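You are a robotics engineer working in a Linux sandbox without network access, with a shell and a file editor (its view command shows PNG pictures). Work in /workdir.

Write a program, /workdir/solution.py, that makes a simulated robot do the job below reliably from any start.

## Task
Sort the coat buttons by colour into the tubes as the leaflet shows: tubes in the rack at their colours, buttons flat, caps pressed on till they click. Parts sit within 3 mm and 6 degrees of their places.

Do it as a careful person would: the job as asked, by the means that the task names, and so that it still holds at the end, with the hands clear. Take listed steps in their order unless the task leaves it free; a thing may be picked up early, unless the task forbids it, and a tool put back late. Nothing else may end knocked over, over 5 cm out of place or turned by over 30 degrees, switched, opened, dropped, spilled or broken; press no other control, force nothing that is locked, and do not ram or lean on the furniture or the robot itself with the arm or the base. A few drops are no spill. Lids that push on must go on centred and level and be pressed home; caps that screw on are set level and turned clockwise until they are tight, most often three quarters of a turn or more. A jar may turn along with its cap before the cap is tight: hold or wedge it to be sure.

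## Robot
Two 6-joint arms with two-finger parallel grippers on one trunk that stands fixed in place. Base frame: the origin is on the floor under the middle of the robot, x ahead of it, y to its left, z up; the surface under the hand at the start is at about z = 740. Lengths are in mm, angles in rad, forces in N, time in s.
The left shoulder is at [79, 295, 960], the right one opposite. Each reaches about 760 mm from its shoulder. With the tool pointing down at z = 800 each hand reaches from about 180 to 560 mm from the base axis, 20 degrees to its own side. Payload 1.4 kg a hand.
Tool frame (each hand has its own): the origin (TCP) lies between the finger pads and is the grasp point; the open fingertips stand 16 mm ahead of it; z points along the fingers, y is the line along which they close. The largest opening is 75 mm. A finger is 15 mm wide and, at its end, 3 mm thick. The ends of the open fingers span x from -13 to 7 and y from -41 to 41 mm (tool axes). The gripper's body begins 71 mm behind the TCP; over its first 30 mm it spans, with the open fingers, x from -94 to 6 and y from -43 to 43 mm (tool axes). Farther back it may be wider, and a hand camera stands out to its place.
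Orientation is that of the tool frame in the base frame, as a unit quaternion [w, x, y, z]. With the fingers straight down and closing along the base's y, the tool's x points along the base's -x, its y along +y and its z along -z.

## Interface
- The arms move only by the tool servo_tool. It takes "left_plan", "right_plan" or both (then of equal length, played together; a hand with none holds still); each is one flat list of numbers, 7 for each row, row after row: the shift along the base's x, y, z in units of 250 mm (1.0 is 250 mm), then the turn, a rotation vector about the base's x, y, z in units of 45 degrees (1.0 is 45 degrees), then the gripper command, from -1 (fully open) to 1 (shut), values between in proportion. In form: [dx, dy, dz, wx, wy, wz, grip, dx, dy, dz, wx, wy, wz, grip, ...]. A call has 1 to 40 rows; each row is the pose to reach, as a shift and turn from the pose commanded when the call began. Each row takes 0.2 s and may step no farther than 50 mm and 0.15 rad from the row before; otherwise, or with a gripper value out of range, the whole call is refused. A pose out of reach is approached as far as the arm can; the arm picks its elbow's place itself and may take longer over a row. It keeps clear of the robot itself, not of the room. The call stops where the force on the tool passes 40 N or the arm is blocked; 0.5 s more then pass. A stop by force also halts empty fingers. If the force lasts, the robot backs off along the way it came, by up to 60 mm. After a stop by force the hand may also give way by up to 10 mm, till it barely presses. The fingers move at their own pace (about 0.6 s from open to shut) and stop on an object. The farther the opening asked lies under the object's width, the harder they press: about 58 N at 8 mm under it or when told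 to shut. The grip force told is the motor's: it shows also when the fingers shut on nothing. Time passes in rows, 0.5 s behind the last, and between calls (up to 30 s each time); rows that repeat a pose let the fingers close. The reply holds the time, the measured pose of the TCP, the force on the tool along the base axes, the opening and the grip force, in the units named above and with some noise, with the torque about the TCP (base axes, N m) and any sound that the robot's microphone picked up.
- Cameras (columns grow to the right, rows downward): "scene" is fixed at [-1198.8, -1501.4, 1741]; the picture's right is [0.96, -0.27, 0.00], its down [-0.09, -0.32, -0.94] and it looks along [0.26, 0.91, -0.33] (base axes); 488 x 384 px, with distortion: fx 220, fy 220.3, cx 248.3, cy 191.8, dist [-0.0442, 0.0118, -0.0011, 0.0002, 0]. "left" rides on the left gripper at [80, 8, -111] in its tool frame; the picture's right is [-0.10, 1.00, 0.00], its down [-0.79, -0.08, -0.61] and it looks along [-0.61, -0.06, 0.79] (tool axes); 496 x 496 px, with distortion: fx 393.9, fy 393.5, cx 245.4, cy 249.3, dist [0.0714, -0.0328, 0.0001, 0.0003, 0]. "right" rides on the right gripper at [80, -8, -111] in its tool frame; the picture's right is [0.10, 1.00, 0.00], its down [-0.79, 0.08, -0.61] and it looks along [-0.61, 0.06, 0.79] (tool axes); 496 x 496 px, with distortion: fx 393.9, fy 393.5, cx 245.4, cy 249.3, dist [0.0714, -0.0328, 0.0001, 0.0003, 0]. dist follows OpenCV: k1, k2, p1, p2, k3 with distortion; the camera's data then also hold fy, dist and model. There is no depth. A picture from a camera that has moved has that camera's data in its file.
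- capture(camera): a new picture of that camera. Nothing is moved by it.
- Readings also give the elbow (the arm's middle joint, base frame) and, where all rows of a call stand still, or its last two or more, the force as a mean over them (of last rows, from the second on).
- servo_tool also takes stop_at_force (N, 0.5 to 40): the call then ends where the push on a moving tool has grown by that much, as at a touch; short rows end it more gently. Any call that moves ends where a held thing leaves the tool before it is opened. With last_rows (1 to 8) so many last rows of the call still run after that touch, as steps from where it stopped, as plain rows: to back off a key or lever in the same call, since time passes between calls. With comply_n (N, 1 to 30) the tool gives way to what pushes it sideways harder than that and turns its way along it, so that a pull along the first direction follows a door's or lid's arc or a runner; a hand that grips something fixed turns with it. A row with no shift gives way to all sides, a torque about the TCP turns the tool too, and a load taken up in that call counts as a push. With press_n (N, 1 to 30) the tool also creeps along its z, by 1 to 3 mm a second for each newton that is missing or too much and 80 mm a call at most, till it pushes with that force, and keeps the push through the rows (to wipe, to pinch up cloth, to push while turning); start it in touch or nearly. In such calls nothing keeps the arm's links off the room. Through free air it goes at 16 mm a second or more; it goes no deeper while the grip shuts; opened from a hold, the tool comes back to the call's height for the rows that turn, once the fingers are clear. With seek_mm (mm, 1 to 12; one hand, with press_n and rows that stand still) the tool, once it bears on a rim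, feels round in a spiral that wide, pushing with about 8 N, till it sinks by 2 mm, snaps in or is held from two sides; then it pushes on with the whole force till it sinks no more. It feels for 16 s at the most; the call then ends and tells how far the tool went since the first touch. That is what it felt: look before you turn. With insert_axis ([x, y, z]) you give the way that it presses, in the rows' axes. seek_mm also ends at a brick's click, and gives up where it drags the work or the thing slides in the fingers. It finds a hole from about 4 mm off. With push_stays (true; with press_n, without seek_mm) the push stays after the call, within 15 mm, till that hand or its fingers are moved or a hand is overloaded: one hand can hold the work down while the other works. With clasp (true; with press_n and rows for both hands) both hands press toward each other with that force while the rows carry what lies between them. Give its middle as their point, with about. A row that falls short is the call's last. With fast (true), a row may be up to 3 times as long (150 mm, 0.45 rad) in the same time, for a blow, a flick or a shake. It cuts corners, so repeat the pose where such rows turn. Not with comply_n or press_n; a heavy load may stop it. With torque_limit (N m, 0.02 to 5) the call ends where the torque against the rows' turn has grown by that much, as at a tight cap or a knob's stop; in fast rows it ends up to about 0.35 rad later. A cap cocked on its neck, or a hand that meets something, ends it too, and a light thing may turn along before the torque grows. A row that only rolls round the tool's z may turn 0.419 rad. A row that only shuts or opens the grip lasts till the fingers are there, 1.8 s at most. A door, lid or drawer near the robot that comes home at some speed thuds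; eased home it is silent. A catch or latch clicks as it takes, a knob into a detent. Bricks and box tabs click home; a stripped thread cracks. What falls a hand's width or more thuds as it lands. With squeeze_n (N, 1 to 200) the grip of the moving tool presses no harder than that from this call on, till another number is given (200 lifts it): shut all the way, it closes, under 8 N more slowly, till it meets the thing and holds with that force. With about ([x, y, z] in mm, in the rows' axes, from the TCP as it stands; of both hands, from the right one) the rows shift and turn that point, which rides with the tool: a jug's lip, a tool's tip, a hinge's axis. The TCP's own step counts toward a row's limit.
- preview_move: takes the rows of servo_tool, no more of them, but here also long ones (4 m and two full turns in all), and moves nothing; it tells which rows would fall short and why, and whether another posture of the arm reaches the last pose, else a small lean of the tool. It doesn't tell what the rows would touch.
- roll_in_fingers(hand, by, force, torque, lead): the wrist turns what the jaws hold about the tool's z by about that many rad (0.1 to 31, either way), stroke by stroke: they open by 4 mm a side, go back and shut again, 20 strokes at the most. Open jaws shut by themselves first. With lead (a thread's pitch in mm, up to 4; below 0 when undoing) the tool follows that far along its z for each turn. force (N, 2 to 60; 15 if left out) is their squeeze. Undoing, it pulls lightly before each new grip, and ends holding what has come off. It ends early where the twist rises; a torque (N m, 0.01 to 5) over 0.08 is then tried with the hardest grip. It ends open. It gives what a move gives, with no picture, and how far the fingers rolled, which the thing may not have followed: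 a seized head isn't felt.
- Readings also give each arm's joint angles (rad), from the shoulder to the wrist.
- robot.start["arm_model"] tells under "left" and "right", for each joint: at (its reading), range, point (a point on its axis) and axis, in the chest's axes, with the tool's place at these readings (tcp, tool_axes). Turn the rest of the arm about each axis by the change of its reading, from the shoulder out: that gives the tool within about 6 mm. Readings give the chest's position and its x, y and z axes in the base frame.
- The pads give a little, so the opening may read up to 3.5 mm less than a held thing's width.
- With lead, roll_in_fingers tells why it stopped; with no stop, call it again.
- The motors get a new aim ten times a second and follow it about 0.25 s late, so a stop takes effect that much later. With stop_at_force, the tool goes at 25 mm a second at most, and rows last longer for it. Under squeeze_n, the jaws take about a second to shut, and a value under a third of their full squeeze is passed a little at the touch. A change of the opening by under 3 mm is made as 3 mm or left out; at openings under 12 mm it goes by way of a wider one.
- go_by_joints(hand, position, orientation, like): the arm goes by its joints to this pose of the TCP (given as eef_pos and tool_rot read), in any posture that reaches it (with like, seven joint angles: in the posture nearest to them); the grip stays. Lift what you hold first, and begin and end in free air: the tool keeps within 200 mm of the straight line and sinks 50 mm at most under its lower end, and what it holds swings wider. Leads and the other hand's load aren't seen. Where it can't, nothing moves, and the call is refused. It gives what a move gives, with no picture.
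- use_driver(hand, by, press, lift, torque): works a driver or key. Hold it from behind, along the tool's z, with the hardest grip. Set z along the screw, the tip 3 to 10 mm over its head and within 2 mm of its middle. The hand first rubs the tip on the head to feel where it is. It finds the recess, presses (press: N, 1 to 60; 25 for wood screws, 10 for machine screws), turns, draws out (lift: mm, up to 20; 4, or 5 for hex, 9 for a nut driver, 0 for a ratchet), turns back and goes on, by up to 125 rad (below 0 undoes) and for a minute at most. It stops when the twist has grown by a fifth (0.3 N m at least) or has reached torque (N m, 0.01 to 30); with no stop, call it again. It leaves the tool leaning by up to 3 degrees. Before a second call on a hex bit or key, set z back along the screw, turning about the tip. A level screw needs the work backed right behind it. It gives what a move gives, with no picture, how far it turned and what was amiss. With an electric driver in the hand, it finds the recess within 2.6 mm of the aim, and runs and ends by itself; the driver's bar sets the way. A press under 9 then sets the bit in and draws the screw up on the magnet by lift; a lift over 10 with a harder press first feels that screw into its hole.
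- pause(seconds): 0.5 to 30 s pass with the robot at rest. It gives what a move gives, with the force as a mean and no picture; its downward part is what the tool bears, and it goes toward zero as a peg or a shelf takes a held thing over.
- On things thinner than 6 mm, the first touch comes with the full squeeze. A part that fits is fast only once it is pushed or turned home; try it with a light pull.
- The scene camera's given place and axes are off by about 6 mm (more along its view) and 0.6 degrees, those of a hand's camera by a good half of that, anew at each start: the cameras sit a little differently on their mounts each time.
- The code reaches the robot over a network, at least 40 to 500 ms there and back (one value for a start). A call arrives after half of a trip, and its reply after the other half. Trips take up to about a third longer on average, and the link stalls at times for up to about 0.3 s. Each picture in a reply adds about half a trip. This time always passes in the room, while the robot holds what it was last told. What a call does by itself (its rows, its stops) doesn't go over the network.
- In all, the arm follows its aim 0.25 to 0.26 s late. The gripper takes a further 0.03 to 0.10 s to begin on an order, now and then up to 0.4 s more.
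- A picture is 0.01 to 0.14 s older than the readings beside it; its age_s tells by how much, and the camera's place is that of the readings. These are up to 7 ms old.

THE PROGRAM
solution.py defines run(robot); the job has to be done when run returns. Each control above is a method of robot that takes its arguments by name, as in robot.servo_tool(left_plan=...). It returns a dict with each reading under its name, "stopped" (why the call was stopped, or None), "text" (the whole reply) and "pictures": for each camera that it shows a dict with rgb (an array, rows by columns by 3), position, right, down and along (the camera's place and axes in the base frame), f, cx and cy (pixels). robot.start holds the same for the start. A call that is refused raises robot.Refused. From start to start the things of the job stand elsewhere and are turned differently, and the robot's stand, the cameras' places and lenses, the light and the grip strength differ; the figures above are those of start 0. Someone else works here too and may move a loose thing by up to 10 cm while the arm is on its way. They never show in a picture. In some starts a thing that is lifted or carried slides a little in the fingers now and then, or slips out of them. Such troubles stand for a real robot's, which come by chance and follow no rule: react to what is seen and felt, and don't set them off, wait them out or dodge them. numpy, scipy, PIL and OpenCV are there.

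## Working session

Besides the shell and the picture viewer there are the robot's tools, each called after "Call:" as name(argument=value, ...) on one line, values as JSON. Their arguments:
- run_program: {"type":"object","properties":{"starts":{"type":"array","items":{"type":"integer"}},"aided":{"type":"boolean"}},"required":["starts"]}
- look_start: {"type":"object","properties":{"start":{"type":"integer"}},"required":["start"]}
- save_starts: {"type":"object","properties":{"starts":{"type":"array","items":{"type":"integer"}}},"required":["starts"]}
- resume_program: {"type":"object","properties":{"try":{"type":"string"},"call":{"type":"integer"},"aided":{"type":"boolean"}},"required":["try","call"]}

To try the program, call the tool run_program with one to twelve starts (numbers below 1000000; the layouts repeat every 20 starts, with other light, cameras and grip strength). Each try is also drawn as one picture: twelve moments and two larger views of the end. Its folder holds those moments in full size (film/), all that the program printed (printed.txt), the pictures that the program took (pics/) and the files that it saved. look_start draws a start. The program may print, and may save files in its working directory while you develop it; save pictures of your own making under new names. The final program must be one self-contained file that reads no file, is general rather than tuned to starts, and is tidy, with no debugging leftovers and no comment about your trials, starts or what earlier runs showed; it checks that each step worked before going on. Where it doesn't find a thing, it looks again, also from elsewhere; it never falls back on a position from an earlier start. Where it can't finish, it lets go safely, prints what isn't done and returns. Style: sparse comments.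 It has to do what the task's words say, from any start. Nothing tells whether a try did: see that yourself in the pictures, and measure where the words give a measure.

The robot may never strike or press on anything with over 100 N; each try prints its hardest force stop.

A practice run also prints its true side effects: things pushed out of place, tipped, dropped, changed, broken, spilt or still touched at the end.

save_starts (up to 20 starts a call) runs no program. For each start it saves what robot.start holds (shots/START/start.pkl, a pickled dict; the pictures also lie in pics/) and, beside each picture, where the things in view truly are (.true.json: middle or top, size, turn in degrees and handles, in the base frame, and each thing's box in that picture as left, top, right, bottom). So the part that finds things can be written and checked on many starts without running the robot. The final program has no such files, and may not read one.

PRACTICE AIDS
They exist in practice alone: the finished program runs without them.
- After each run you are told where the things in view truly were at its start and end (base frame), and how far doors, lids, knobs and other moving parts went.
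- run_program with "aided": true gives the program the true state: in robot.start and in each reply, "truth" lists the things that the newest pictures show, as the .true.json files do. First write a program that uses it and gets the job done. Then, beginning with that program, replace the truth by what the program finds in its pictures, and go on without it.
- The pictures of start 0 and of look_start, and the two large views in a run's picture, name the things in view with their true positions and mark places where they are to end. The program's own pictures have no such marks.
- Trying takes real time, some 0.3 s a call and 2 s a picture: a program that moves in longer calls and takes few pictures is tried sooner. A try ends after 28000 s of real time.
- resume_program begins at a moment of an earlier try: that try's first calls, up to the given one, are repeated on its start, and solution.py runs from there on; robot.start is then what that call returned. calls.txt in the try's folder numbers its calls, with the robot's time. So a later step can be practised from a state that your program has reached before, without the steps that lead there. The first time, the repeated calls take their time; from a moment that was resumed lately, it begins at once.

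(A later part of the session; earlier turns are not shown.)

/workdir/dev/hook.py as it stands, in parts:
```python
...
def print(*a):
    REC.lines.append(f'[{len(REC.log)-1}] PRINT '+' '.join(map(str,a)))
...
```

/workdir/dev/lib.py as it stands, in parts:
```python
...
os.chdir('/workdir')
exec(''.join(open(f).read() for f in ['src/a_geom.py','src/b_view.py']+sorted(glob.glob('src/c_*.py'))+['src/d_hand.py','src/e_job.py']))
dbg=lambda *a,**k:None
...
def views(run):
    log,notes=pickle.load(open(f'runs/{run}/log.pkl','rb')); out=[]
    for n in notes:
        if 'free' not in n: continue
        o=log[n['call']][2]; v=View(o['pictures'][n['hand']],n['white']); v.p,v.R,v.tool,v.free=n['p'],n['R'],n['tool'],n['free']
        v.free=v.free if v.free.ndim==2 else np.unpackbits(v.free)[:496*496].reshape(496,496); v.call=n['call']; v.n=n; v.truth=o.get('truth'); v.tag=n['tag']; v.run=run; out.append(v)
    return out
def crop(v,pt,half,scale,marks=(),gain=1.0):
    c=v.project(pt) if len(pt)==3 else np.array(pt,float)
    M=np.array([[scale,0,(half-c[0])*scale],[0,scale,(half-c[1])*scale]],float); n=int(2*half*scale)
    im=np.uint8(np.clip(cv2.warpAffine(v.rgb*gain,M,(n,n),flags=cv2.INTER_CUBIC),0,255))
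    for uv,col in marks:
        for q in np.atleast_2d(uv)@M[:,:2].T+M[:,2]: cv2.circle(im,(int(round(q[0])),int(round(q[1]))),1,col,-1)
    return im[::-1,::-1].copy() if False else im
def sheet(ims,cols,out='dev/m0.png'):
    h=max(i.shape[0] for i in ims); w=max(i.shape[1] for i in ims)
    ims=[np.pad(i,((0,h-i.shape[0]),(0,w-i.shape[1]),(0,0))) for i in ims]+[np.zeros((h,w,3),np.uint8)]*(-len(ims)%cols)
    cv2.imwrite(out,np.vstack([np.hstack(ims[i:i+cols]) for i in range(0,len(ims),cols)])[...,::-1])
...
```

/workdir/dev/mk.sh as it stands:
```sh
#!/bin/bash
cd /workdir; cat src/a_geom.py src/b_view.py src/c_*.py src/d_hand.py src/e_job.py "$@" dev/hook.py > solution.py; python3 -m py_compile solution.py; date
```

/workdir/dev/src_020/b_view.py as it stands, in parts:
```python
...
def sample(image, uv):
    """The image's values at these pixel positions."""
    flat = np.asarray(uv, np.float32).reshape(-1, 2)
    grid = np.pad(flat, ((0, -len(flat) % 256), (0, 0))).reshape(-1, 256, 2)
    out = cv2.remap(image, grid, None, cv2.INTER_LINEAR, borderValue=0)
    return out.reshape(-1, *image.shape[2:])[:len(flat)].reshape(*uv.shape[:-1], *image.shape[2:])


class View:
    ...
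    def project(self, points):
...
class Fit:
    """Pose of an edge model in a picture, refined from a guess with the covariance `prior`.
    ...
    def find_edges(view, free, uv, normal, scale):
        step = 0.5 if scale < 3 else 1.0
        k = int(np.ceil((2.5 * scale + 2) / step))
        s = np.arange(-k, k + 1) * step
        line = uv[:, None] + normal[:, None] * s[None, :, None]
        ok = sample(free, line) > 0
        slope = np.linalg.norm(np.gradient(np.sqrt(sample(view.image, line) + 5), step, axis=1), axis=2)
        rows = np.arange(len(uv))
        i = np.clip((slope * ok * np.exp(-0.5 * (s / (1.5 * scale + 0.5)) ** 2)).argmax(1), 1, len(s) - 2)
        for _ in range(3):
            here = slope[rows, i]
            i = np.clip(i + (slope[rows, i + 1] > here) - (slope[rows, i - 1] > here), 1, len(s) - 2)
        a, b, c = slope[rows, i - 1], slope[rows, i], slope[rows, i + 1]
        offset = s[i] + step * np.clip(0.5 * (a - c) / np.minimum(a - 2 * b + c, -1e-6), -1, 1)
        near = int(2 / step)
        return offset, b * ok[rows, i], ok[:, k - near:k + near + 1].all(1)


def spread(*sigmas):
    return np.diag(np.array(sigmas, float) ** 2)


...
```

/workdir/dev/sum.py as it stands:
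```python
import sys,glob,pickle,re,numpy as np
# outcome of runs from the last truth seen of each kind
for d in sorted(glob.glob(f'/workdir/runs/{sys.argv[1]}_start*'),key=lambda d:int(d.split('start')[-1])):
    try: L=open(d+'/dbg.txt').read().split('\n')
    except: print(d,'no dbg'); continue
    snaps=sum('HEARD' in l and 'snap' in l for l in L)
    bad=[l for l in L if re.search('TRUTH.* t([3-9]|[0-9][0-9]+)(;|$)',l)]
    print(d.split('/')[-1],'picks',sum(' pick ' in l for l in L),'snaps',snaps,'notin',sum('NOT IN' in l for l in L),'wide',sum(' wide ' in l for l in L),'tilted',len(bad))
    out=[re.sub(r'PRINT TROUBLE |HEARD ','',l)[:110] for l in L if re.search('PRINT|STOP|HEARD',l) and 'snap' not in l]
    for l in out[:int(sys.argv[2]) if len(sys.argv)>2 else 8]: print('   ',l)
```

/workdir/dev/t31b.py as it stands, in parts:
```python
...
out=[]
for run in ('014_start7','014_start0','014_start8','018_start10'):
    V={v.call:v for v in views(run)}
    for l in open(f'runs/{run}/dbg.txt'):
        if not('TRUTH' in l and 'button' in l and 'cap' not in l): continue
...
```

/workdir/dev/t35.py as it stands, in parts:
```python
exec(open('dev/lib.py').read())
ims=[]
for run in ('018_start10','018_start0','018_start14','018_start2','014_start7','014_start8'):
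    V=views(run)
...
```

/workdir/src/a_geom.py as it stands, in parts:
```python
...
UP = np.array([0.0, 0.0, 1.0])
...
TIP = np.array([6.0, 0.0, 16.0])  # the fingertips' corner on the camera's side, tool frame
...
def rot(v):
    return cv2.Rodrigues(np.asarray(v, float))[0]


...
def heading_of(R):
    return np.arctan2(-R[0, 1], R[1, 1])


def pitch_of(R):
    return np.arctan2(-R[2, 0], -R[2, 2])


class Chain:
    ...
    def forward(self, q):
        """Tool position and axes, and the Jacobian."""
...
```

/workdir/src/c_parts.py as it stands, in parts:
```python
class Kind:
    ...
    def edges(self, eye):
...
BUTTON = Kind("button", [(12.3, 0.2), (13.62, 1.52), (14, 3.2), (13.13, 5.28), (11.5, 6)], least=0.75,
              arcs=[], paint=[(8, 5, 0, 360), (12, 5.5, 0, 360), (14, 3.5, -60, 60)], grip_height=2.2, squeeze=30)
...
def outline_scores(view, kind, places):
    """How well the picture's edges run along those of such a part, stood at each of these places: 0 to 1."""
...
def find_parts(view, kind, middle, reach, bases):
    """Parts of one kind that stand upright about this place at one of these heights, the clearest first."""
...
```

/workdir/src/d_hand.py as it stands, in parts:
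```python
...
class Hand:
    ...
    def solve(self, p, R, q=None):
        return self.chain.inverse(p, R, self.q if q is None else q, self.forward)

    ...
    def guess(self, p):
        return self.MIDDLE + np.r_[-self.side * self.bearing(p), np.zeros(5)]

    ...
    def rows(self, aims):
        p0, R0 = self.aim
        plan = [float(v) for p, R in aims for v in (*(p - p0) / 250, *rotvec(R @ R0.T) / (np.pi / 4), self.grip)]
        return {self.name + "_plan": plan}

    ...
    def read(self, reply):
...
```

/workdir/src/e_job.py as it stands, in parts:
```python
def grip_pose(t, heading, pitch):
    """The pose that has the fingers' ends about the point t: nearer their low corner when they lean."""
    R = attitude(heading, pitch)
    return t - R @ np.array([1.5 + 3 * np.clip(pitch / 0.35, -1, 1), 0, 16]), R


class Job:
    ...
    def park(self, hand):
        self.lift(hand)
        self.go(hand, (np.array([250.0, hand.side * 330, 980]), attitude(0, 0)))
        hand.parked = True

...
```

View /workdir/dev/m0.png

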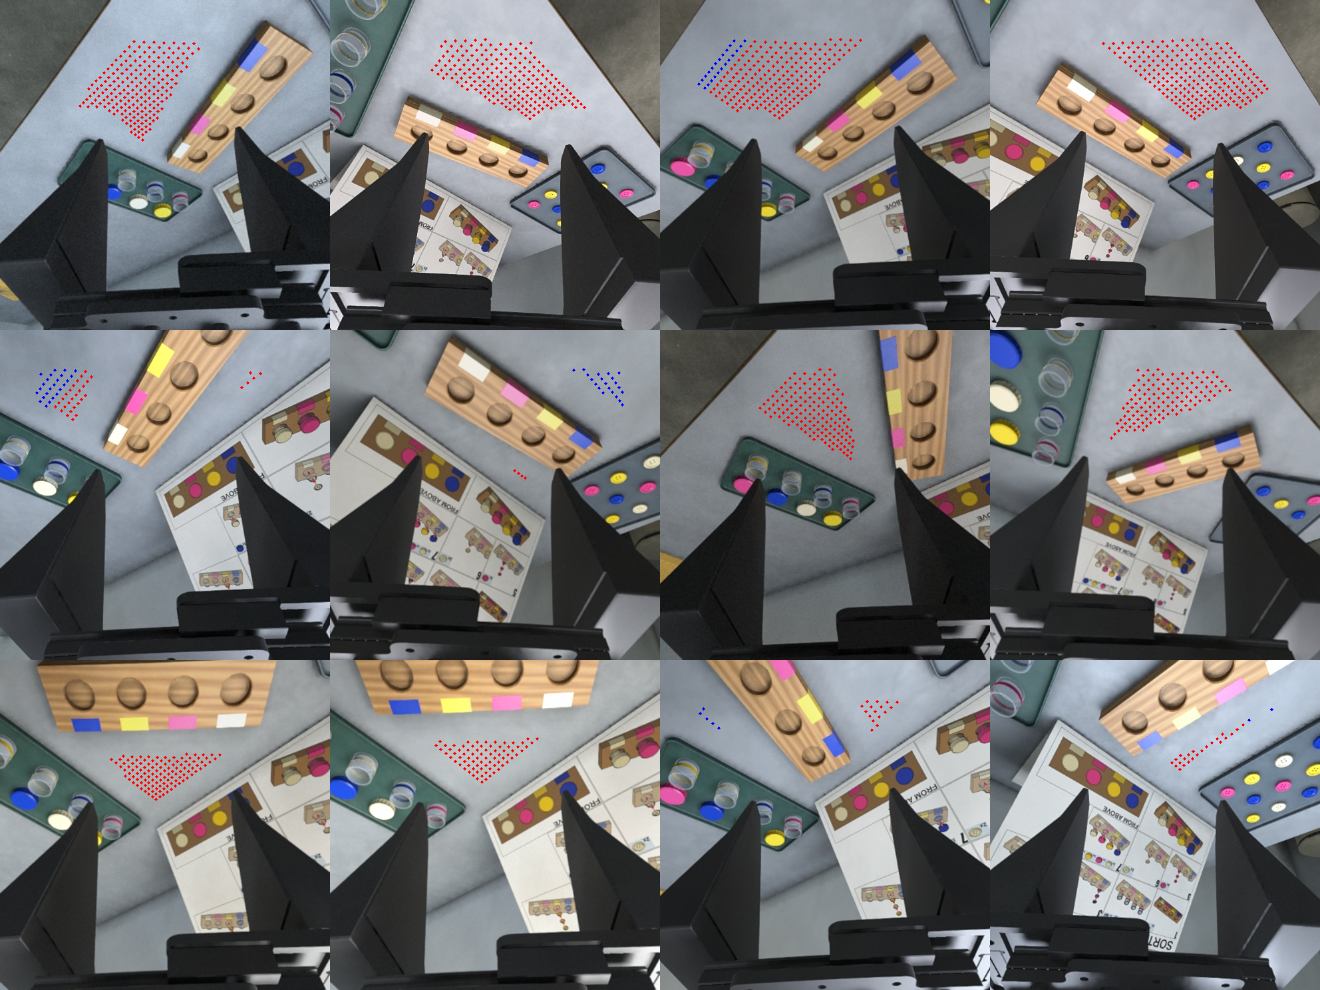

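Call:
run_program(starts=[10,14], aided=true)

```text
start 10: the program ran to its end; ended at 1348 s after 1104 calls; force stops 0; side effects: none; picture: runs/021_start10/film.png
truly, at the start (base frame, mm): tube rack middle [539.0, 46.0, 752.0], turned -73.0 degrees; coat button middle [455.0, 370.0, 747.0], turned -32.0 degrees; coat button middle [546.0, 323.0, 747.0], turned -83.0 degrees; coat button middle [405.0, 257.0, 747.0], turned -83.0 degrees; yellow-banded tube middle [444.0, -205.0, 763.0], turned -81.0 degrees; coat button middle [431.0, 313.0, 747.0], turned -45.0 degrees; coat button middle [524.0, 263.0, 747.0], turned -4.0 degrees; coat button middle [401.0, 368.0, 747.0], turned -30.0 degrees; coat button middle [487.0, 319.0, 747.0], turned -40.0 degrees; coat button middle [577.0, 268.0, 747.0], turned -42.0 degrees; coat button middle [465.0, 257.0, 747.0], turned -86.0 degrees; tube cap middle [526.0, -264.0, 751.0], turned -81.0 degrees; tube cap middle [668.0, -243.0, 751.0], turned -81.0 degrees; tube cap middle [454.0, -275.0, 751.0], turned -81.0 degrees; tube cap middle [597.0, -253.0, 751.0], turned -81.0 degrees; coat button tray middle [489.0, 318.0, 746.0], turned -87.0 degrees
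truly, at the end (base frame, mm): tube rack middle [538.0, 45.0, 752.0], turned -73.0 degrees; pink-banded tube middle [554.0, 15.0, 771.0], turned -57.0 degrees; coat button middle [555.0, 15.0, 771.0], turned -103.0 degrees; coat button middle [553.0, 16.0, 759.0], turned -71.0 degrees; coat button middle [553.0, 14.0, 765.0], turned -61.0 degrees; cream-banded tube middle [572.0, -47.0, 771.0], turned -70.0 degrees; tube cap middle [535.0, 79.0, 788.0], turned -20.0 degrees; tube cap middle [554.0, 15.0, 788.0], turned -46.0 degrees; tube cap middle [597.0, -253.0, 751.0], turned -81.0 degrees; coat button tray middle [491.0, 313.0, 746.0], turned -88.0 degrees; tube tray middle [556.0, -224.0, 746.0], turned -81.0 degrees

start 14: the program ran to its end; ended at 589 s after 1014 calls; force stops 0; side effects: none; picture: runs/021_start14/film.png
truly, at the start (base frame, mm): tube rack middle [402.0, 24.0, 752.0], turned -78.0 degrees; blue-banded tube middle [360.0, -221.0, 763.0], turned -84.0 degrees; coat button middle [297.0, 365.0, 747.0], turned -40.0 degrees; coat button middle [380.0, 305.0, 747.0], turned -91.0 degrees; coat button middle [417.0, 359.0, 747.0], turned -49.0 degrees; coat button middle [265.0, 311.0, 747.0], turned -53.0 degrees; coat button middle [350.0, 249.0, 747.0], turned -12.0 degrees; pink-banded tube middle [432.0, -214.0, 763.0], turned -84.0 degrees; coat button middle [322.0, 309.0, 747.0], turned -49.0 degrees; coat button middle [403.0, 247.0, 747.0], turned -50.0 degrees; cream-banded tube middle [288.0, -228.0, 763.0], turned -84.0 degrees; coat button middle [359.0, 362.0, 747.0], turned -73.0 degrees; coat button middle [291.0, 252.0, 747.0], turned -94.0 degrees; tube cap middle [295.0, -299.0, 751.0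], turned -84.0 degrees; tube cap middle [439.0, -285.0, 751.0], turned -84.0 degrees; tube cap middle [224.0, -306.0, 751.0], turned -84.0 degrees
truly, at the end (base frame, mm): tube rack middle [401.0, 24.0, 752.0], turned -78.0 degrees; blue-banded tube middle [387.0, 122.0, 771.0], turned -50.0 degrees; coat button middle [388.0, 122.0, 759.0], turned -124.0 degrees; yellow-banded tube middle [217.0, -235.0, 763.0], turned -84.0 degrees; pink-banded tube middle [413.0, -7.0, 771.0], turned -56.0 degrees; coat button middle [413.0, -6.0, 765.0], turned -96.0 degrees; coat button middle [413.0, -6.0, 759.0], turned -76.0 degrees; cream-banded tube middle [288.0, -228.0, 763.0], turned -84.0 degrees; tube cap middle [387.0, 122.0, 788.0], turned -82.0 degrees; tube cap middle [439.0, -285.0, 751.0], turned -84.0 degrees; tube cap middle [224.0, -306.0, 751.0], turned -84.0 degrees; tube cap middle [367.0, -292.0, 751.0], turned -84.0 degrees; coat button tray middle [323.0, 308.0, 746.0], turned -95.0 degrees; tube tray middle [328.0, -261.0, 746.0], turned -84.0 degrees
```

```bash
cd /workdir; python3 dev/sum.py 021 14; grep -E "loose|relay|pick .*(tube|cap)" runs/021_start14/dbg.txt | cut -c1-200 | head -24; echo;  grep -E "loose|relay|pick .*(tube|cap|cream)" runs/021_start10/dbg.txt | cut -c1-200 | head -50
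```

```text
021_start10 picks 30 snaps 3 notin 7 wide 15 tilted 0
    [516] STOP stopped in row 3 (left hand): the held thing left the tool; the commanded pose is now the measured 
    [516] PRINT Trouble: the yellow button slipped out of the fingers
    [549] PRINT Trouble: the yellow button was missed
    [697] PRINT Trouble: the fingers did not get down to the pink button
    [747] STOP stopped in row 1 (left hand): the held thing left the tool; the commanded pose is now the measured 
    [748] PRINT Trouble: the cream button was missed
    [801] PRINT Trouble: the fingers did not get down to the cream button
    [820] PRINT Trouble: the fingers did not get down to the cream button
    [834] PRINT Trouble: the fingers did not get down to the cream button
    [948] PRINT Trouble: the yellow cap can't be set down level as it is held
    [1104] PRINT {'blue': 3, 'yellow': 3, 'pink': 3, 'cream': 0} {'yellow', 'blue', 'pink'} []
021_start14 picks 12 snaps 1 notin 4 wide 5 tilted 0
    [142] PRINT Trouble: a pose is out of reach
    [204] PRINT Trouble: a pose is out of reach
    [266] PRINT Trouble: a pose is out of reach
    [328] PRINT Trouble: a pose is out of reach
    [440] PRINT Trouble: a pose is out of reach
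    [510] PRINT Trouble: a pose is out of reach
    [580] PRINT Trouble: a pose is out of reach
    [650] PRINT Trouble: a pose is out of reach
    [790] PRINT Trouble: the fingers did not get down to the pink button
    [804] PRINT Trouble: the fingers did not get down to the pink button
    [866] PRINT Trouble: the pink button was missed
    [956] PRINT Trouble: the fingers did not get down to the pink button
    [1014] PRINT {'blue': 3, 'pink': 2} {'blue'} []
[47] loose crt2 211 -239, crt3 282 -231, blt5 355 -223, pit7 427 -216, yec5 436 -286, blc3 289 -302, crc5 362 -295, pic2 218 -310
[49] pick blue tube right pitch 16 swing 0.0
[330] pick pink tube right pitch 2 swing 0.0
[661] loose crb2 284 253, yeb2 258 313, yeb3 410 361, blb4 374 306, pib2 236 373, yeb4 344 250, pib4 396 249, crb4 353 364, pib3 315 311, blb2 224 261, blb2 290 367, yeb2 618 164, blb1 635 202, blb1 6
[807] relay inf [320.0 -80.0 740.0]
[877] loose crb2 288 252, yeb2 263 312, yeb3 416 361, yeb4 348 249, crb4 358 364, yeb0 618 164, blb1 644 201, blb1 621 192, pib0 603 127, pib4 320 308, pib2 241 371
[960] pick blue cap right pitch 16 swing 0.9

[51] loose yet7 439 -207, crt6 511 -196, blt7 582 -185, blc7 522 -266, pic7 451 -277, crc9 592 -256, yec3 663 -246, crc1 448 -205, pit2 651 -176
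[57] relay 37 [350.0   0.0 740.0]
[57] pick blue tube right pitch 16 swing 0.0
[88] pick blue tube left pitch 7 swing 0.0
[128] relay 30 [350.0   0.0 740.0]
[128] pick yellow tube right pitch 0 swing 0.0
[157] pick yellow tube left pitch 14 swing 0.0
[201] pick pink tube right pitch 30 swing 0.0
[243] pick cream tube right pitch 23 swing 0.0
[292] loose blb2 543 330, yeb2 522 268, yeb3 428 319, crb3 463 263, pib3 486 325, pib3 575 275, blb2 399 263, yeb2 574 390, crb2 515 385, pib2 397 375, blb2 452 378
[518] pick cream button left pitch 14 swing 0.0
[525] pick cream button left pitch 14 swing 0.0
[536] loose crb3 461 261, pib3 483 323, pib2 575 272, crb2 514 382, pib2 396 372, yeb2 571 383
[556] loose crb3 462 258, pib3 485 320, pib2 573 268, crb2 517 379, pib2 399 372, yeb2 581 370
[737] relay 32 [340.0   0.0 740.0]
[737] pick cream button left pitch 0 swing 0.0
[756] relay 32 [340.0   0.0 740.0]
[756] pick cream button left pitch 2 swing 0.0
[787] pick cream button right pitch 23 swing 0.0
[803] pick cream button right pitch 23 swing 0.6
[822] pick cream button right pitch 23 swing -0.6
[841] relay 37 [410.0   0.0 740.0]
[841] pick blue cap right pitch 2 swing 0.0
[877] pick blue cap left pitch 7 swing 0.0
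[931] pick yellow cap right pitch 30 swing 0.0
[971] pick yellow cap left pitch 14 swing 0.0
[1032] pick pink cap right pitch 25 swing 0.0
```

```bash
cd /workdir && awk -F'[][]' '$2>=80 && $2<=142' runs/021_start14/dbg.txt | cut -c1-210 | head -30; echo; awk -F'[][]' '$2>=770 && $2<=870' runs/021_start14/dbg.txt | grep -v preview | cut -c1-170 | head -40
```

```text
[80]   check [-0.2 -0.2  0.0] tilt [ 0.3 -0.1] share 0.93
[80]   TRUTH tube 387 122 771 t0
[81]     preview right hand would fall short: row 2 (row 2: the arm would meet the robot's body; short by 67.0 mm and 0.0 rad; no clear posture reaches the last pose f
[82]     preview right hand would fall short: row 2 (row 2: the arm would meet the robot's body; short by 73.0 mm and 0.0 rad; no clear posture reaches the last pose f
[83]     preview right hand would fall short: row 2 (row 2: the arm would meet the robot's body; short by 64.0 mm and 0.0 rad; no clear posture reaches the last pose f
[84]     preview right hand would fall short: row 2 (row 2: the arm would meet the robot's body; short by 72.0 mm and 0.0 rad; no clear posture reaches the last pose f
[85]     preview right hand would fall short: row 2 (row 2: the arm would meet the robot's body; short by 63.0 mm and 0.0 rad; no clear posture reaches the last pose f
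[86]     preview right hand would fall short: row 2 (row 2: the arm would meet the robot's body; short by 69.0 mm and 0.0 rad; no clear posture reaches the last pose f
[87]     preview right hand would fall short: row 2 (row 2: the arm would meet the robot's body; short by 60.0 mm and 0.0 rad; no clear posture reaches the last pose f
[88]     preview right hand would fall short: row 2 (row 2: the arm would meet the robot's body; short by 66.0 mm and 0.0 rad; no clear posture reaches the last pose f
[89]     preview right hand would fall short: row 2 (row 2: the arm would meet the robot's body; short by 58.0 mm and 0.0 rad; no clear posture reaches the last pose f
[90]     preview right hand would fall short: row 2 (row 2: the arm would meet the robot's body; short by 63.0 mm and 0.0 rad; no clear posture reaches the last pose f
[91]     preview right hand would fall short: row 2 (row 2: the arm would meet the robot's body; short by 51.0 mm and 0.0 rad; no clear posture reaches the last pose f
[92]     preview right hand would fall short: row 2 (row 2: the arm would meet the robot's body; short by 61.0 mm and 0.0 rad; no clear posture reaches the last pose f
[93]     preview right hand would fall short: row 2 (row 2: the arm would meet the robot's body; short by 48.0 mm and 0.0 rad; no clear posture reaches the last pose f
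[94]     preview right hand would fall short: row 2 (row 2: the arm would meet the robot's body; short by 57.0 mm and 0.0 rad; no clear posture reaches the last pose f
[96]     preview left hand would fall short: row 1, 2 (row 1: the arm would meet the other arm; short by 20.0 mm and 0.052 rad; no clear posture reaches the last pose 
[97]     preview right hand would fall short: row 2 (row 2: the arm would meet the robot's body; short by 47.0 mm and 0.0 rad; no clear posture reaches the last pose f
[98]     preview right hand would fall short: row 2 (row 2: the arm would meet the robot's body; short by 50.0 mm and 0.0 rad; no clear posture reaches the last pose f
[99]     preview left hand would fall short: row 1, 2 (row 1: the arm would meet the other arm; short by 11.0 mm and 0.035 rad; no clear posture reaches the last pose 
[100]     preview left hand would fall short: row 1, 2 (row 1: the arm would meet the other arm; short by 23.0 mm and 0.087 rad; no clear posture reaches the last pose 
[101]     preview right hand would fall short: row 2 (row 2: the arm would meet the robot's body; short by 45.0 mm and 0.0 rad; no clear posture reaches the last pose f
[102]     preview left hand would fall short: row 2 (row 2: the arm would meet the other arm; short by 89.0 mm and 0.0 rad; no clear posture reaches the last pose from 
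[103]     preview left hand would fall short: row 1, 2 (row 1: the arm would meet the other arm; short by 14.0 mm and 0.052 rad; no clear posture reaches the last pose 
[104]     preview right hand would fall short: row 2 (row 2: the arm would meet the robot's body; short by 42.0 mm and 0.0 rad; no clear posture reaches the last pose f
[105]     preview left hand would fall short: row 2 (row 2: the arm would meet the other arm; short by 86.0 mm and 0.0 rad; no clear posture reaches the last pose from 
[106]     preview left hand would fall short: row 1, 2 (row 1: the arm would meet the other arm; short by 8.0 mm and 0.035 rad; no clear posture reaches the last pose f
[107]     preview right hand would fall short: row 2 (row 2: the arm would meet the robot's body; short by 39.0 mm and 0.0 rad; no clear posture reaches the last pose f
[108]     preview left hand would fall short: row 2 (row 2: the arm would meet the other arm; short by 80.0 mm and 0.0 rad; no clear posture reaches the last pose from 
[109]     preview left hand would fall short: row 2 (row 2: the arm would meet the other arm; short by 91.0 mm and 0.0 rad; no clear posture reaches the last pose from 

[774]     sink 6.0 3.2 2.0 0.4 -0.6 -3.4 | xy [-1.1  0.2] worst [1.1 0.2] N 2.8
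[775]   held [ 0.1 -0.0 -0.2] tilt -0.0 share 0.84 seen 0.70 w 26.4
[775]   tube [-0.5 -0.2  0.1] tilt [ 0.2 -0.1] share 0.88 seen 0.47
[775]   aim off [ 0.6  1.1 -3.7]
[779]   count 3 [-1.1  3.5 68.9 47.6]
[779]   TRUTH tube 387 122 771 t0; button 388 122 771 t0; button 388 122 759 t0; button 387 120 765 t0
[781] pick pink button left pitch 5 swing 0.9
[784]   see pink button [ 6.1  4.0 -6.1] z 737.4
[788]   see pink button [-0.0  2.0 -1.4] z 736.0
[789]     down n 2 low 6.2 end [1.2 6.2 8.1] maxN 8.1
[790] PRINT Trouble: the fingers did not get down to the pink button
[792] pick pink button left pitch 5 swing 1.5
[796]   see pink button [-2.6 -0.9  1.4] z 737.4
[801]   see pink button [-0.5  0.0  0.8] z 738.2
[803]     down n 3 low 3.9 end [ 2.9  3.9 10.9] maxN 10.9
[804] PRINT Trouble: the fingers did not get down to the pink button
[807] relay inf [320.0 -80.0 740.0]
[809] pick pink button left pitch 5 swing 0.0
[812]   see pink button [ 1.8 -1.8  1.2] z 745.1
[816]   see pink button [-1.2 -0.5  0.9] z 746.0
[821]   grip miss [ 0.2 -1.0 -0.5] width 26.7
[826]   held [-0.4 -0.1  0.0] tilt -0.0 share 0.60 seen 0.70 w 26.7
[826]   wide [-1.5 -0.1  1.3] tilt [ 0.0  1.1 -0.0] share 0.94 n 38 59
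[826]   tube [ 0.3 -0.5  0.1] tilt [-0.1 -0.3] share 0.90 seen 0.77
[826]   aim off [ 2.8  2.0 26.2]
[829]   held [ 0.1  0.0 -0.1] tilt -0.2 share 1.00 seen 0.70 w 26.7
[829]   tube [ 0.4 -0.5  0.0] tilt [-0.1 -0.4] share 0.92 seen 0.54
[829]   aim off [-1.4 -1.0  7.8]
[845]     sink 7.8 4.2 1.7 1.4 1.9 1.8 1.4 1.5 0.7 0.1 0.5 3.3 1.1 1.3 1.9 -0.6 -1.2 | xy [-0.6  0.2] worst [1.5 0.2] N 1.3
[846]   held [-0.0 -0.0  0.1] tilt -0.0 share 1.00 seen 0.70 w 26.7
[846]   tube [ 0.4 -0.5  0.0] tilt [-0.1 -0.4] share 0.95 seen 0.44
[846]   aim off [-0.1 -0.2 -0.7]
[850]   count 1 [21.7 -1.3  1.9 -0.8]
[850]   TRUTH tube 414 -8 771 t0; button 414 -6 759 t0
[852] pick pink button left pitch 5 swing 0.0
[855]   see pink button [ 1.8 -1.1  2.9] z 746.6
[858]     down n 4 low -0.0 end [ 1.2 -0.0  3.8] maxN 4.6
[859]   see pink button [-0.6 -1.2  0.7] z 747.3
[864]     down n 6 low -1.4 end [ 1.5 -0.5 -3.1] maxN 4.9
[865]   grip miss [ 0.2 -0.5  1.6] width 0.0
```

```bash
cd /workdir && awk -F'[][]' '($2>=498 && $2<=556)||($2>=680&&$2<=700)||($2>=737&&$2<=835)||($2>=931&&$2<=948)' runs/021_start10/dbg.txt | cut -c1-150
```

```text
[499]     sink 4.5 4.5 -0.5 -2.0 | xy [ 0.0 -0.8] worst [1.4 1.8] N 1.3
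[500]   held [-0.1 -0.0  0.2] tilt 0.2 share 0.78 seen 0.64 w 26.2
[500]   tube [-0.4 -0.1 -0.1] tilt [-0.2 -0.5] share 0.92 seen 0.33
[500]   aim off [-0.1 -0.5 -1.8]
[504]   count 2 [-2.3 33.5 -1.5  2.3]
[504]   TRUTH tube 534 79 771 t0; button 535 78 765 t0; button 534 79 759 t0
[506] pick yellow button left pitch 14 swing 0.0
[509]   see yellow button [-8.5 -3.6  3.9] z 748.0
[512]   see yellow button [ 0.2 -0.9 -0.1] z 747.9
[515]   grip miss [-1.6  0.7 -1.8] width 26.2
[516] STOP stopped in row 3 (left hand): the held thing left the tool; the commanded pose is now the measured one
[516] OUT []
[516] SLIP at [561.2 385.9 809.1]
[516] PRINT Trouble: the yellow button slipped out of the fingers
[518] pick cream button left pitch 14 swing 0.0
[523]   see cream button [ 0.0 -4.3 -4.8] z 738.9
[525] pick cream button left pitch 14 swing 0.0
[529]   see cream button [-6.7 -3.0  3.4] z 747.2
[536] loose crb3 461 261, pib3 483 323, pib2 575 272, crb2 514 382, pib2 396 372, yeb2 571 383
[538] pick yellow button left pitch 14 swing 0.0
[541]   see yellow button [-6.5 -0.5  3.7] z 747.9
[544]   see yellow button [0.0 0.5 0.8] z 748.7
[548]   grip miss [0.3 0.6 0.6] width 0.0
[549] PRINT Trouble: the yellow button was missed
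[556] loose crb3 462 258, pib3 485 320, pib2 573 268, crb2 517 379, pib2 399 372, yeb2 581 370
[682]   count 2 [ 1.3 40.9  1.5 -0.3]
[682]   TRUTH tube 554 15 771 t0; button 553 16 759 t0; button 553 14 765 t0
[684] pick pink button left pitch 23 swing 0.0
[687]   see pink button [ 6.4  1.3 -5.6] z 738.0
[691]   see pink button [-2.2 -0.3  2.3] z 740.3
[696]     down n 6 low 2.0 end [0.9 2.0 6.2] maxN 6.2
[697] PRINT Trouble: the fingers did not get down to the pink button
[699] pick pink button left pitch 23 swing 0.6
[737] relay 32 [340.0   0.0 740.0]
[737] pick cream button left pitch 0 swing 0.0
[740]   see cream button [-0.9 -1.0  0.2] z 744.0
[744]   see cream button [-2.1  0.4  2.4] z 746.4
[747] STOP stopped in row 1 (left hand): the held thing left the tool; the commanded pose is now the measured one
[747] OUT []
[747]   grip miss [ 0.1 -1.4  1.0] width 13.9
[748] PRINT Trouble: the cream button was missed
[756] relay 32 [340.0   0.0 740.0]
[756] pick cream button left pitch 2 swing 0.0
[759]   see cream button [-4.7 -0.4  3.0] z 746.8
[764]   see cream button [-0.2 -0.0  0.0] z 746.8
[768]   grip miss [ 1.9 -0.4 -2.1] width 26.5
[781]     sink 12.7 10.6 7.3 4.9 3.3 2.6 2.4 2.3 | xy [ 0.5 -0.1] worst [0.0 0.0] N 4.3
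[787] pick cream button right pitch 23 swing 0.0
[790]   see cream button [10.7 12.8 -5.6] z 734.4
[794]   see cream button [ 3.1  5.2 -1.1] z 733.4
[800]     down n 7 low 5.1 end [5.3 5.1 6.1] maxN 6.1
[801] PRINT Trouble: the fingers did not get down to the cream button
[803] pick cream button right pitch 23 swing 0.6
[807]   see cream button [-9.4 -7.2  4.0] z 737.4
[811]   see cream button [-0.5  1.4 -0.5] z 736.9
[819]     down n 9 low 1.6 end [1.4 1.6 6.0] maxN 6.0
[820] PRINT Trouble: the fingers did not get down to the cream button
[822] pick cream button right pitch 23 swing -0.6
[826]   see cream button [13.1 -2.8 -6.5] z 730.4
[830]   see cream button [0.0 1.4 1.1] z 731.5
[833]     down n 4 low 7.4 end [1.7 7.4 6.8] maxN 6.8
[834] PRINT Trouble: the fingers did not get down to the cream button
[931] pick yellow cap right pitch 30 swing 0.0
[934]   see yellow cap [-1.3  5.4 -1.4] z 742.9
[937]   see yellow cap [ 0.7  0.5 -0.1] z 742.8
[946]     down n 10 low -4.0 end [0.7 1.1 0.6] maxN 1.7
[947]   grip miss [ 1.1 -0.1  0.1] width 42.2
[948] PRINT Trouble: the yellow cap can't be set down level as it is held
```

```bash
cd /workdir && cat > dev/t34.py <<'E'
exec(open('dev/lib.py').read())
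ims=[]
for run,cs in (('021_start10',((512,747.9),(544,748.7),(691,740.3),(744,746.4),(794,733.4),(830,731.5))),('021_start14',((788,736),(859,747.3)))):
  V={v.call:v for v in views(run)}
  for c,z in cs:
    v=V[c]; tip=v.tool[0]+v.tool[1]@[3,0,16]
    f=find_parts(v,BUTTON,tip,22,[z]); t=f[0].t
    row=[]
    for b in np.arange(730,753,2.):
        x,y=np.meshgrid(*[tip[i]+np.arange(-22,22,.5) for i in (0,1)]); P=np.stack([x,y,0*x+b],-1).reshape(-1,3); S=outline_scores(v,BUTTON,P)
        g=Fit(v,BUTTON.edges,P[S.argmax()],np.eye(3),spread(3,3,3,.005,.005,.001),start=2.5); row.append(f'{S.max()*100:.0f}>{g.t[2]-700:.1f}/{g.share*100:.0f}')
    print(c,' '.join(row))
    ims.append(crop(v,t+UP*3,55,3.4,[(v.project(BUTTON.edges(v.p-t)[0][::2]+t),(0,255,0))],gain=1.3)[::-1,::-1].copy())
sheet(ims,4)
E
python3 dev/t34.py
```

```text
512 92>29.4/73 92>30.8/69 91>34.3/67 94>36.4/67 96>39.2/47 97>41.3/43 98>43.7/54 98>47.3/100 99>47.6/100 99>47.9/100 98>48.2/100 98>48.5/100
544 90>29.4/63 89>31.3/68 89>33.4/54 92>37.2/62 95>38.3/62 97>41.4/47 98>42.7/51 98>47.9/100 98>48.2/100 99>48.5/100 99>48.7/100 98>48.9/100
691 86>30.4/68 88>32.4/53 91>34.1/57 93>36.9/57 94>39.2/72 95>40.2/77 96>44.7/98 97>45.1/97 97>45.3/94 95>45.8/97 89>46.1/90 81>51.6/53
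744 76>30.9/57 87>32.3/58 90>36.0/51 96>37.6/61 96>39.9/60 97>45.8/98 98>46.0/98 98>46.2/97 98>46.4/97 98>46.6/94 96>46.8/94 93>47.0/96
794 90>29.6/57 90>32.9/41 91>34.7/41 90>37.4/46 87>39.5/52 81>37.8/66 76>42.1/49 77>44.1/43 80>46.3/43 80>48.8/49 73>49.8/51 72>51.5/39
830 78>29.4/60 81>31.1/61 83>32.7/69 85>36.5/64 85>38.0/60 86>38.5/54 88>43.3/94 83>43.5/93 73>45.2/34 71>47.6/38 65>50.2/39 46>52.3/26
788 85>28.3/66 88>33.4/64 92>34.4/67 95>35.5/71 96>36.3/73 96>41.5/69 97>42.2/76 97>46.6/88 97>46.8/86 97>46.9/86 96>50.6/69 96>51.5/67
859 81>30.9/50 88>33.0/52 92>34.6/51 95>37.0/59 96>38.8/56 97>41.6/62 98>46.8/94 98>47.0/96 98>47.3/94 98>47.4/97 98>47.6/96 97>47.8/96
```

View /workdir/dev/m0.png

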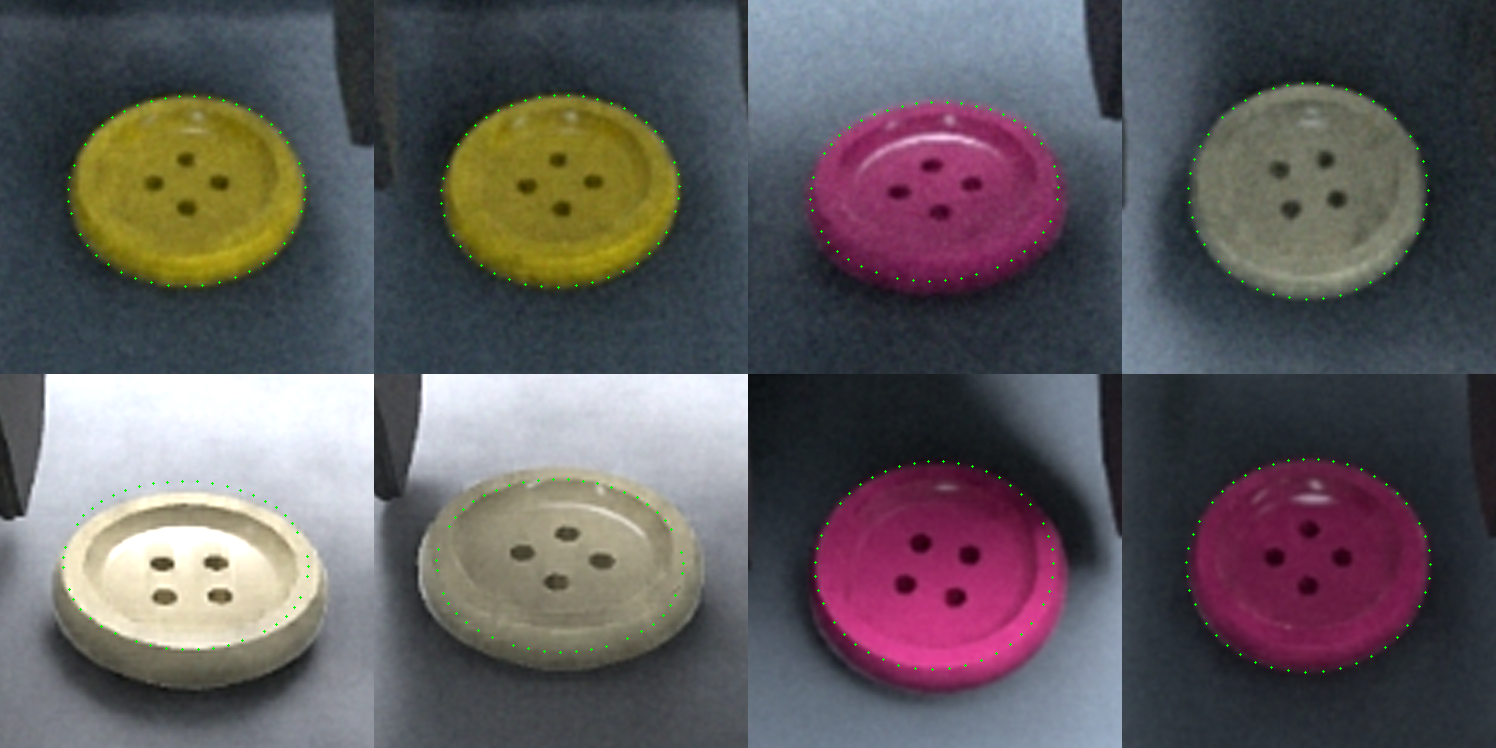

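```bash
cd /workdir && cat > dev/t36.py <<'E'
exec(open('dev/lib.py').read())
import re
src=open('src/b_view.py').read()
S=[]
for run in ('014_start7','014_start0','014_start8','018_start10'):
    V={v.call:v for v in views(run)}; L=open(f'runs/{run}/dbg.txt').read().split('\n')
    for a,b in zip(L,L[1:]):
        m=re.match(r'\[(\d+)\] +see (\w+) button',b)
        if m and re.search('floor|touch',a): S.append((run,m.group(2),V[int(m.group(1))]))
def best(v,tip,F):
    out=[]
    for b in tip[2]+np.arange(-4,5,2.):
        x,y=np.meshgrid(*[tip[i]+np.arange(-16,16,.7) for i in (0,1)]); P=np.stack([x,y,0*x+b],-1).reshape(-1,3); s=outline_scores(v,BUTTON,P)
        out.append(F(v,BUTTON.edges,P[s.argmax()],np.eye(3),spread(5,5,5,.005,.005,.001),start=2.5))
    return max(out,key=lambda f:f.share)
Fs=[]
for rep in ('np.sqrt(sample(view.image, line) + 5)','(sample(view.image, line)/18)','(sample(view.image, line)**1.5/250)'):
    g=dict(globals()); exec(src.replace('np.sqrt(sample(view.image, line) + 5)',rep),g); Fs.append(g['Fit'])
R={}
for run,col,v in S:
    tip=v.tool[0]+v.tool[1]@TIP
    fs=[best(v,tip,F) for F in Fs]
    R.setdefault((run,col),[]).append([f.t[2]-tip[2] for f in fs]+[f.share for f in fs]+[np.degrees(pitch_of(v.tool[1]))])
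for k,a in R.items(): print(k,len(a),np.mean(a,0),np.std(a,0)[:3])
E
python3 dev/t36.py
```

```text
('014_start7', 'blue') 3 [-1.45 -1.15 -3.28  0.97  0.87  0.36  0.28] [0.19 0.26 1.06]
('014_start7', 'yellow') 3 [ 1.6   0.78 -0.04  0.98  0.94  0.9   0.34] [0.4  0.37 0.38]
('014_start7', 'pink') 3 [ 1.4   1.18 -0.73  0.95  0.87  0.78  0.37] [0.26 0.46 1.95]
('014_start7', 'cream') 2 [1.83 1.02 0.57 0.97 0.93 0.88 0.36] [0.28 0.18 0.16]
('014_start0', 'blue') 3 [-0.12 -0.35 -1.23  0.98  0.85  0.24  9.  ] [0.21 0.14 2.11]
('014_start0', 'yellow') 3 [ 1.42  0.82  0.23  0.98  0.97  0.94 13.84] [0.05 0.12 0.14]
('014_start0', 'pink') 3 [ 0.5   0.17 -0.22  0.99  0.96  0.76 23.31] [0.3  0.16 0.44]
('014_start8', 'blue') 3 [-0.56 -0.41 -0.58  0.94  0.76  0.24 11.5 ] [0.19 0.35 2.68]
('014_start8', 'yellow') 3 [ 1.78  1.03  0.49  0.98  0.95  0.9  -0.23] [0.18 0.21 0.24]
('014_start8', 'pink') 3 [ 1.78 -0.26 -2.28  0.94  0.84  0.77  0.02] [0.26 2.25 2.02]
('014_start8', 'cream') 2 [2.03 1.3  0.68 0.98 0.97 0.88 0.01] [0.05 0.27 0.4 ]
('018_start10', 'blue') 3 [-0.3   0.29  0.21  0.93  0.89  0.55  9.22] [0.35 0.69 0.31]
('018_start10', 'yellow') 3 [ 0.99  0.49  0.02  0.96  0.95  0.91 18.91] [0.2  0.28 0.15]
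('018_start10', 'pink') 3 [-0.1  -0.1  -1.67  0.87  0.9   0.76 28.56] [0.38 0.26 2.46]
('018_start10', 'cream') 2 [ 0.41  0.23 -0.04  0.92  0.89  0.82 37.4 ] [0.07 0.04 0.01]
```

```bash
cd /workdir && cat > dev/t37.py <<'E'
exec(open('dev/lib.py').read())
import re
log,notes=pickle.load(open('runs/021_start14/log.pkl','rb'))
last={}
for i,(n,kw,o) in enumerate(log[:143]):
    for h in ('left','right'):
        if h+'_eef_pos' in o and n!='capture':
            w,x,y,z=o[h+'_tool_rot']; last[h]=(np.array(o[h+'_eef_pos']),Rotation.from_quat([x,y,z,w]).as_matrix())
    if i>80 and n=='preview_move':
        h='right' if 'right_plan' in kw else 'left'; r=np.array(kw[h+'_plan']).reshape(-1,7)[-1]
        if h=='left': continue
        p=last[h][0]+r[:3]*250; R=rot(r[3:6]*np.pi/4)@last[h][1]
        m=re.search(r'short by ([\d.]+)',o['text'])
        if i<100 or i>120: print(i,p.round(),'head %.1f pitch %.0f'%(heading_of(R),np.degrees(pitch_of(R))),'cam',(p+R@[80,-8,-111]).round(),m and m.group(1))
    elif i>80 and n!='capture': print(i,n,last['right'][0].round())
print(log[81][2]['text'])
E
python3 dev/t37.py | head -48
```

```text
81 [ 203. -241.  755.] head 1.8 pitch 9 cam [ 234. -332.  853.] 67.0
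82 [ 203. -241.  755.] head 2.1 pitch 9 cam [ 259. -319.  853.] 73.0
83 [ 203. -241.  756.] head 1.8 pitch 11 cam [ 235. -336.  849.] 64.0
84 [ 203. -241.  756.] head 2.1 pitch 11 cam [ 261. -322.  850.] 72.0
85 [ 203. -241.  756.] head 1.8 pitch 13 cam [ 237. -339.  845.] 63.0
86 [ 203. -242.  756.] head 2.1 pitch 13 cam [ 263. -325.  846.] 69.0
87 [ 203. -241.  756.] head 1.8 pitch 16 cam [ 238. -343.  841.] 60.0
88 [ 203. -242.  756.] head 2.1 pitch 15 cam [ 266. -328.  842.] 66.0
89 [ 204. -241.  756.] head 1.8 pitch 18 cam [ 239. -346.  837.] 58.0
90 [ 203. -242.  756.] head 2.1 pitch 18 cam [ 268. -331.  838.] 63.0
91 [ 204. -241.  756.] head 1.8 pitch 20 cam [ 240. -349.  833.] 51.0
92 [ 204. -242.  756.] head 2.1 pitch 20 cam [ 270. -334.  834.] 61.0
93 [ 204. -242.  756.] head 1.8 pitch 22 cam [ 241. -352.  828.] 48.0
94 [ 204. -243.  756.] head 2.1 pitch 22 cam [ 272. -337.  829.] 57.0
95 servo_tool [ 249. -324.  971.]
97 [ 205. -235.  765.] head 1.8 pitch 25 cam [ 243. -349.  831.] 47.0
98 [ 205. -236.  765.] head 2.1 pitch 25 cam [ 275. -333.  832.] 50.0
139 servo_tool [ 296.  -56. 1012.]
141 servo_tool [ 348. -116. 1011.]
right hand would fall short: row 2 (row 2: the arm would meet the robot's body; short by 67.0 mm and 0.0 rad; no clear posture reaches the last pose from here; it does with the tool turned by [-0.14, 0.506, 0.087] rad about the base axes)
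```

```bash
cd /workdir && ls runs/021_start14/film | head -20; python3 - <<'E'
import cv2,glob
f=sorted(glob.glob('/workdir/runs/021_start14/film/*'))
im=cv2.imread(f[-1]); print(im.shape,f[-1]); im2=cv2.imread(f[-2]); 
import numpy as np
h=min(im.shape[0],im2.shape[0]); o=np.hstack([im[:h],im2[:h]]); s=1400/o.shape[1]; cv2.imwrite('/workdir/dev/m0.png',cv2.resize(o,None,fx=s,fy=s,interpolation=cv2.INTER_AREA))
import pickle
st=pickle.load(open('/workdir/shots/14/start.pkl','rb')); print(st['arm_model']['right']['range'],st['arm_model']['right']['point'])
E
```

```text
00_0s.png
01_26s.png
02_50s.png
03_87s.png
04_115s.png
05_142s.png
06_179s.png
07_225s.png
08_280s.png
09_387s.png
10_481s.png
11_589s.png
(400, 640, 3) /workdir/runs/021_start14/film/11_589s.png
[[-2.58309, 3.01942], [-1.53589, 2.05949], [0.0, 0.0], [0.03491, 3.05433], [-1.53589, 1.53589], [0.03491, 3.10669], [-2.05949, 2.05949]] [[60.0, -300.0, -40.9], [74.1, -285.8, 0.0], [74.1, -285.8, 0.0], [134.2, -225.2, 249.8], [311.9, -46.2, 242.9], [340.4, -17.5, 169.4], [313.1, -45.5, 133.7]]
```

View /workdir/dev/m0.png

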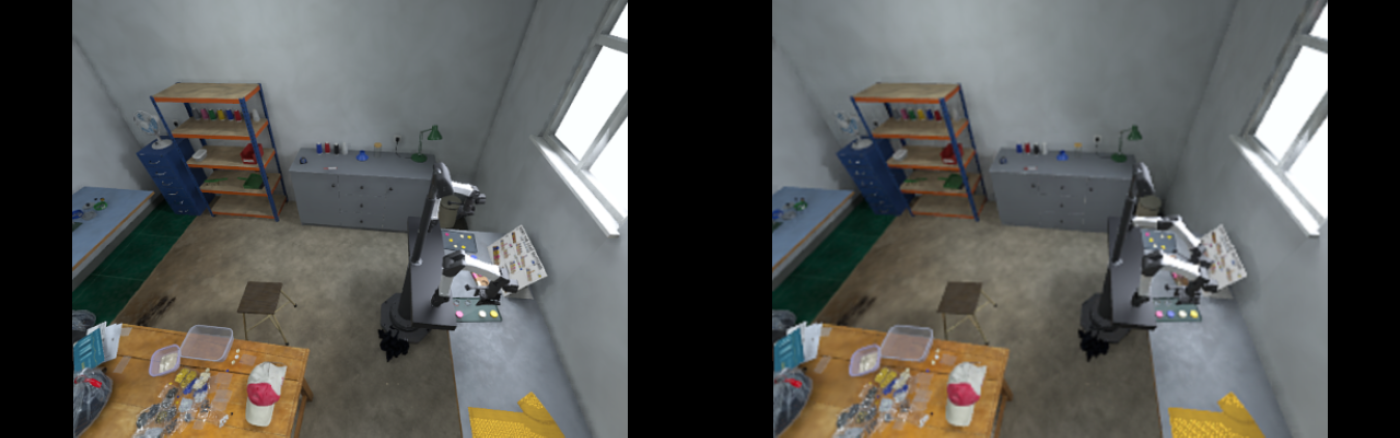

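```bash
cd /workdir && cat > dev/e8.py <<'E'

import re
def run(robot):
    job = Job(robot); h = job.right
    job.park(job.left); job.park(h)
    low, high = h.chain.limits.T
    for x, y in ((190, -240), (205, -240), (205, -310), (220, -310), (235, -350), (255, -240), (280, -240)):
        for pitch in (-0.6, -0.45, -0.3, -0.15, 0, 0.2, 0.4):
            row = ''
            for heading in np.arange(-1.8, 1.81, 0.3):
                p, R = grip_pose(np.array([x, y, 735.0]), heading, pitch)
                q = h.solve(p, R, h.guess(p)); q2 = h.solve(p + UP * 100, R, h.guess(p))
                if q is None or q2 is None: row += '   .'; continue
                o = robot.preview_move(**h.rows([h.chain.forward(k)[:2] for k in (q2, q)]))
                m = re.search(r'row 2: [^;]*; short by ([\d.]+)', o['text'])
                near = (q < low + .08).any() or (q > high - .08).any()
                row += ('  r1' if 'fall short' in o['text'] and not m else f'{float(m.group(1)):4.0f}' if m else '  ok' if near else '  OK')
            print(x, y, f'{pitch:5.2f}', row)
E
dev/mk.sh dev/e8.py
```

```text
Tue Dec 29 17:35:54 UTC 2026
```

Call:
run_program(starts=[14], aided=true)

```text
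start 14: the program ran to its end; ended at 43 s after 621 calls; force stops 0; side effects: none; picture: runs/022_start14/film.png
truly, at the start (base frame, mm): tube rack middle [402.0, 24.0, 752.0], turned -78.0 degrees; blue-banded tube middle [360.0, -221.0, 763.0], turned -84.0 degrees; coat button middle [297.0, 365.0, 747.0], turned -40.0 degrees; coat button middle [380.0, 305.0, 747.0], turned -91.0 degrees; coat button middle [417.0, 359.0, 747.0], turned -49.0 degrees; coat button middle [265.0, 311.0, 747.0], turned -53.0 degrees; coat button middle [350.0, 249.0, 747.0], turned -12.0 degrees; pink-banded tube middle [432.0, -214.0, 763.0], turned -84.0 degrees; coat button middle [322.0, 309.0, 747.0], turned -49.0 degrees; coat button middle [403.0, 247.0, 747.0], turned -50.0 degrees; cream-banded tube middle [288.0, -228.0, 763.0], turned -84.0 degrees; coat button middle [359.0, 362.0, 747.0], turned -73.0 degrees; coat button middle [291.0, 252.0, 747.0], turned -94.0 degrees; tube cap middle [295.0, -299.0, 751.0], turned -84.0 degrees; tube cap middle [439.0, -285.0, 751.0], turned -84.0 degrees; tube cap middle [224.0, -306.0, 751.0], turned -84.0 degrees
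truly, at the end (base frame, mm): tube rack middle [402.0, 24.0, 752.0], turned -78.0 degrees; blue-banded tube middle [360.0, -221.0, 763.0], turned -84.0 degrees; coat button middle [297.0, 365.0, 747.0], turned -40.0 degrees; coat button middle [380.0, 305.0, 747.0], turned -91.0 degrees; yellow-banded tube middle [217.0, -236.0, 763.0], turned -84.0 degrees; coat button middle [417.0, 359.0, 747.0], turned -49.0 degrees; coat button middle [265.0, 311.0, 747.0], turned -53.0 degrees; coat button middle [350.0, 249.0, 747.0], turned -12.0 degrees; pink-banded tube middle [432.0, -214.0, 763.0], turned -84.0 degrees; coat button middle [322.0, 309.0, 747.0], turned -49.0 degrees; coat button middle [403.0, 247.0, 747.0], turned -50.0 degrees; cream-banded tube middle [288.0, -228.0, 763.0], turned -84.0 degrees; coat button middle [359.0, 362.0, 747.0], turned -73.0 degrees; coat button middle [291.0, 252.0, 747.0], turned -94.0 degrees; tube cap middle [295.0, -299.0, 751.0], turned -84.0 degrees; tube cap middle [439.0, -285.0, 751.0], turned -84.0 degrees
```

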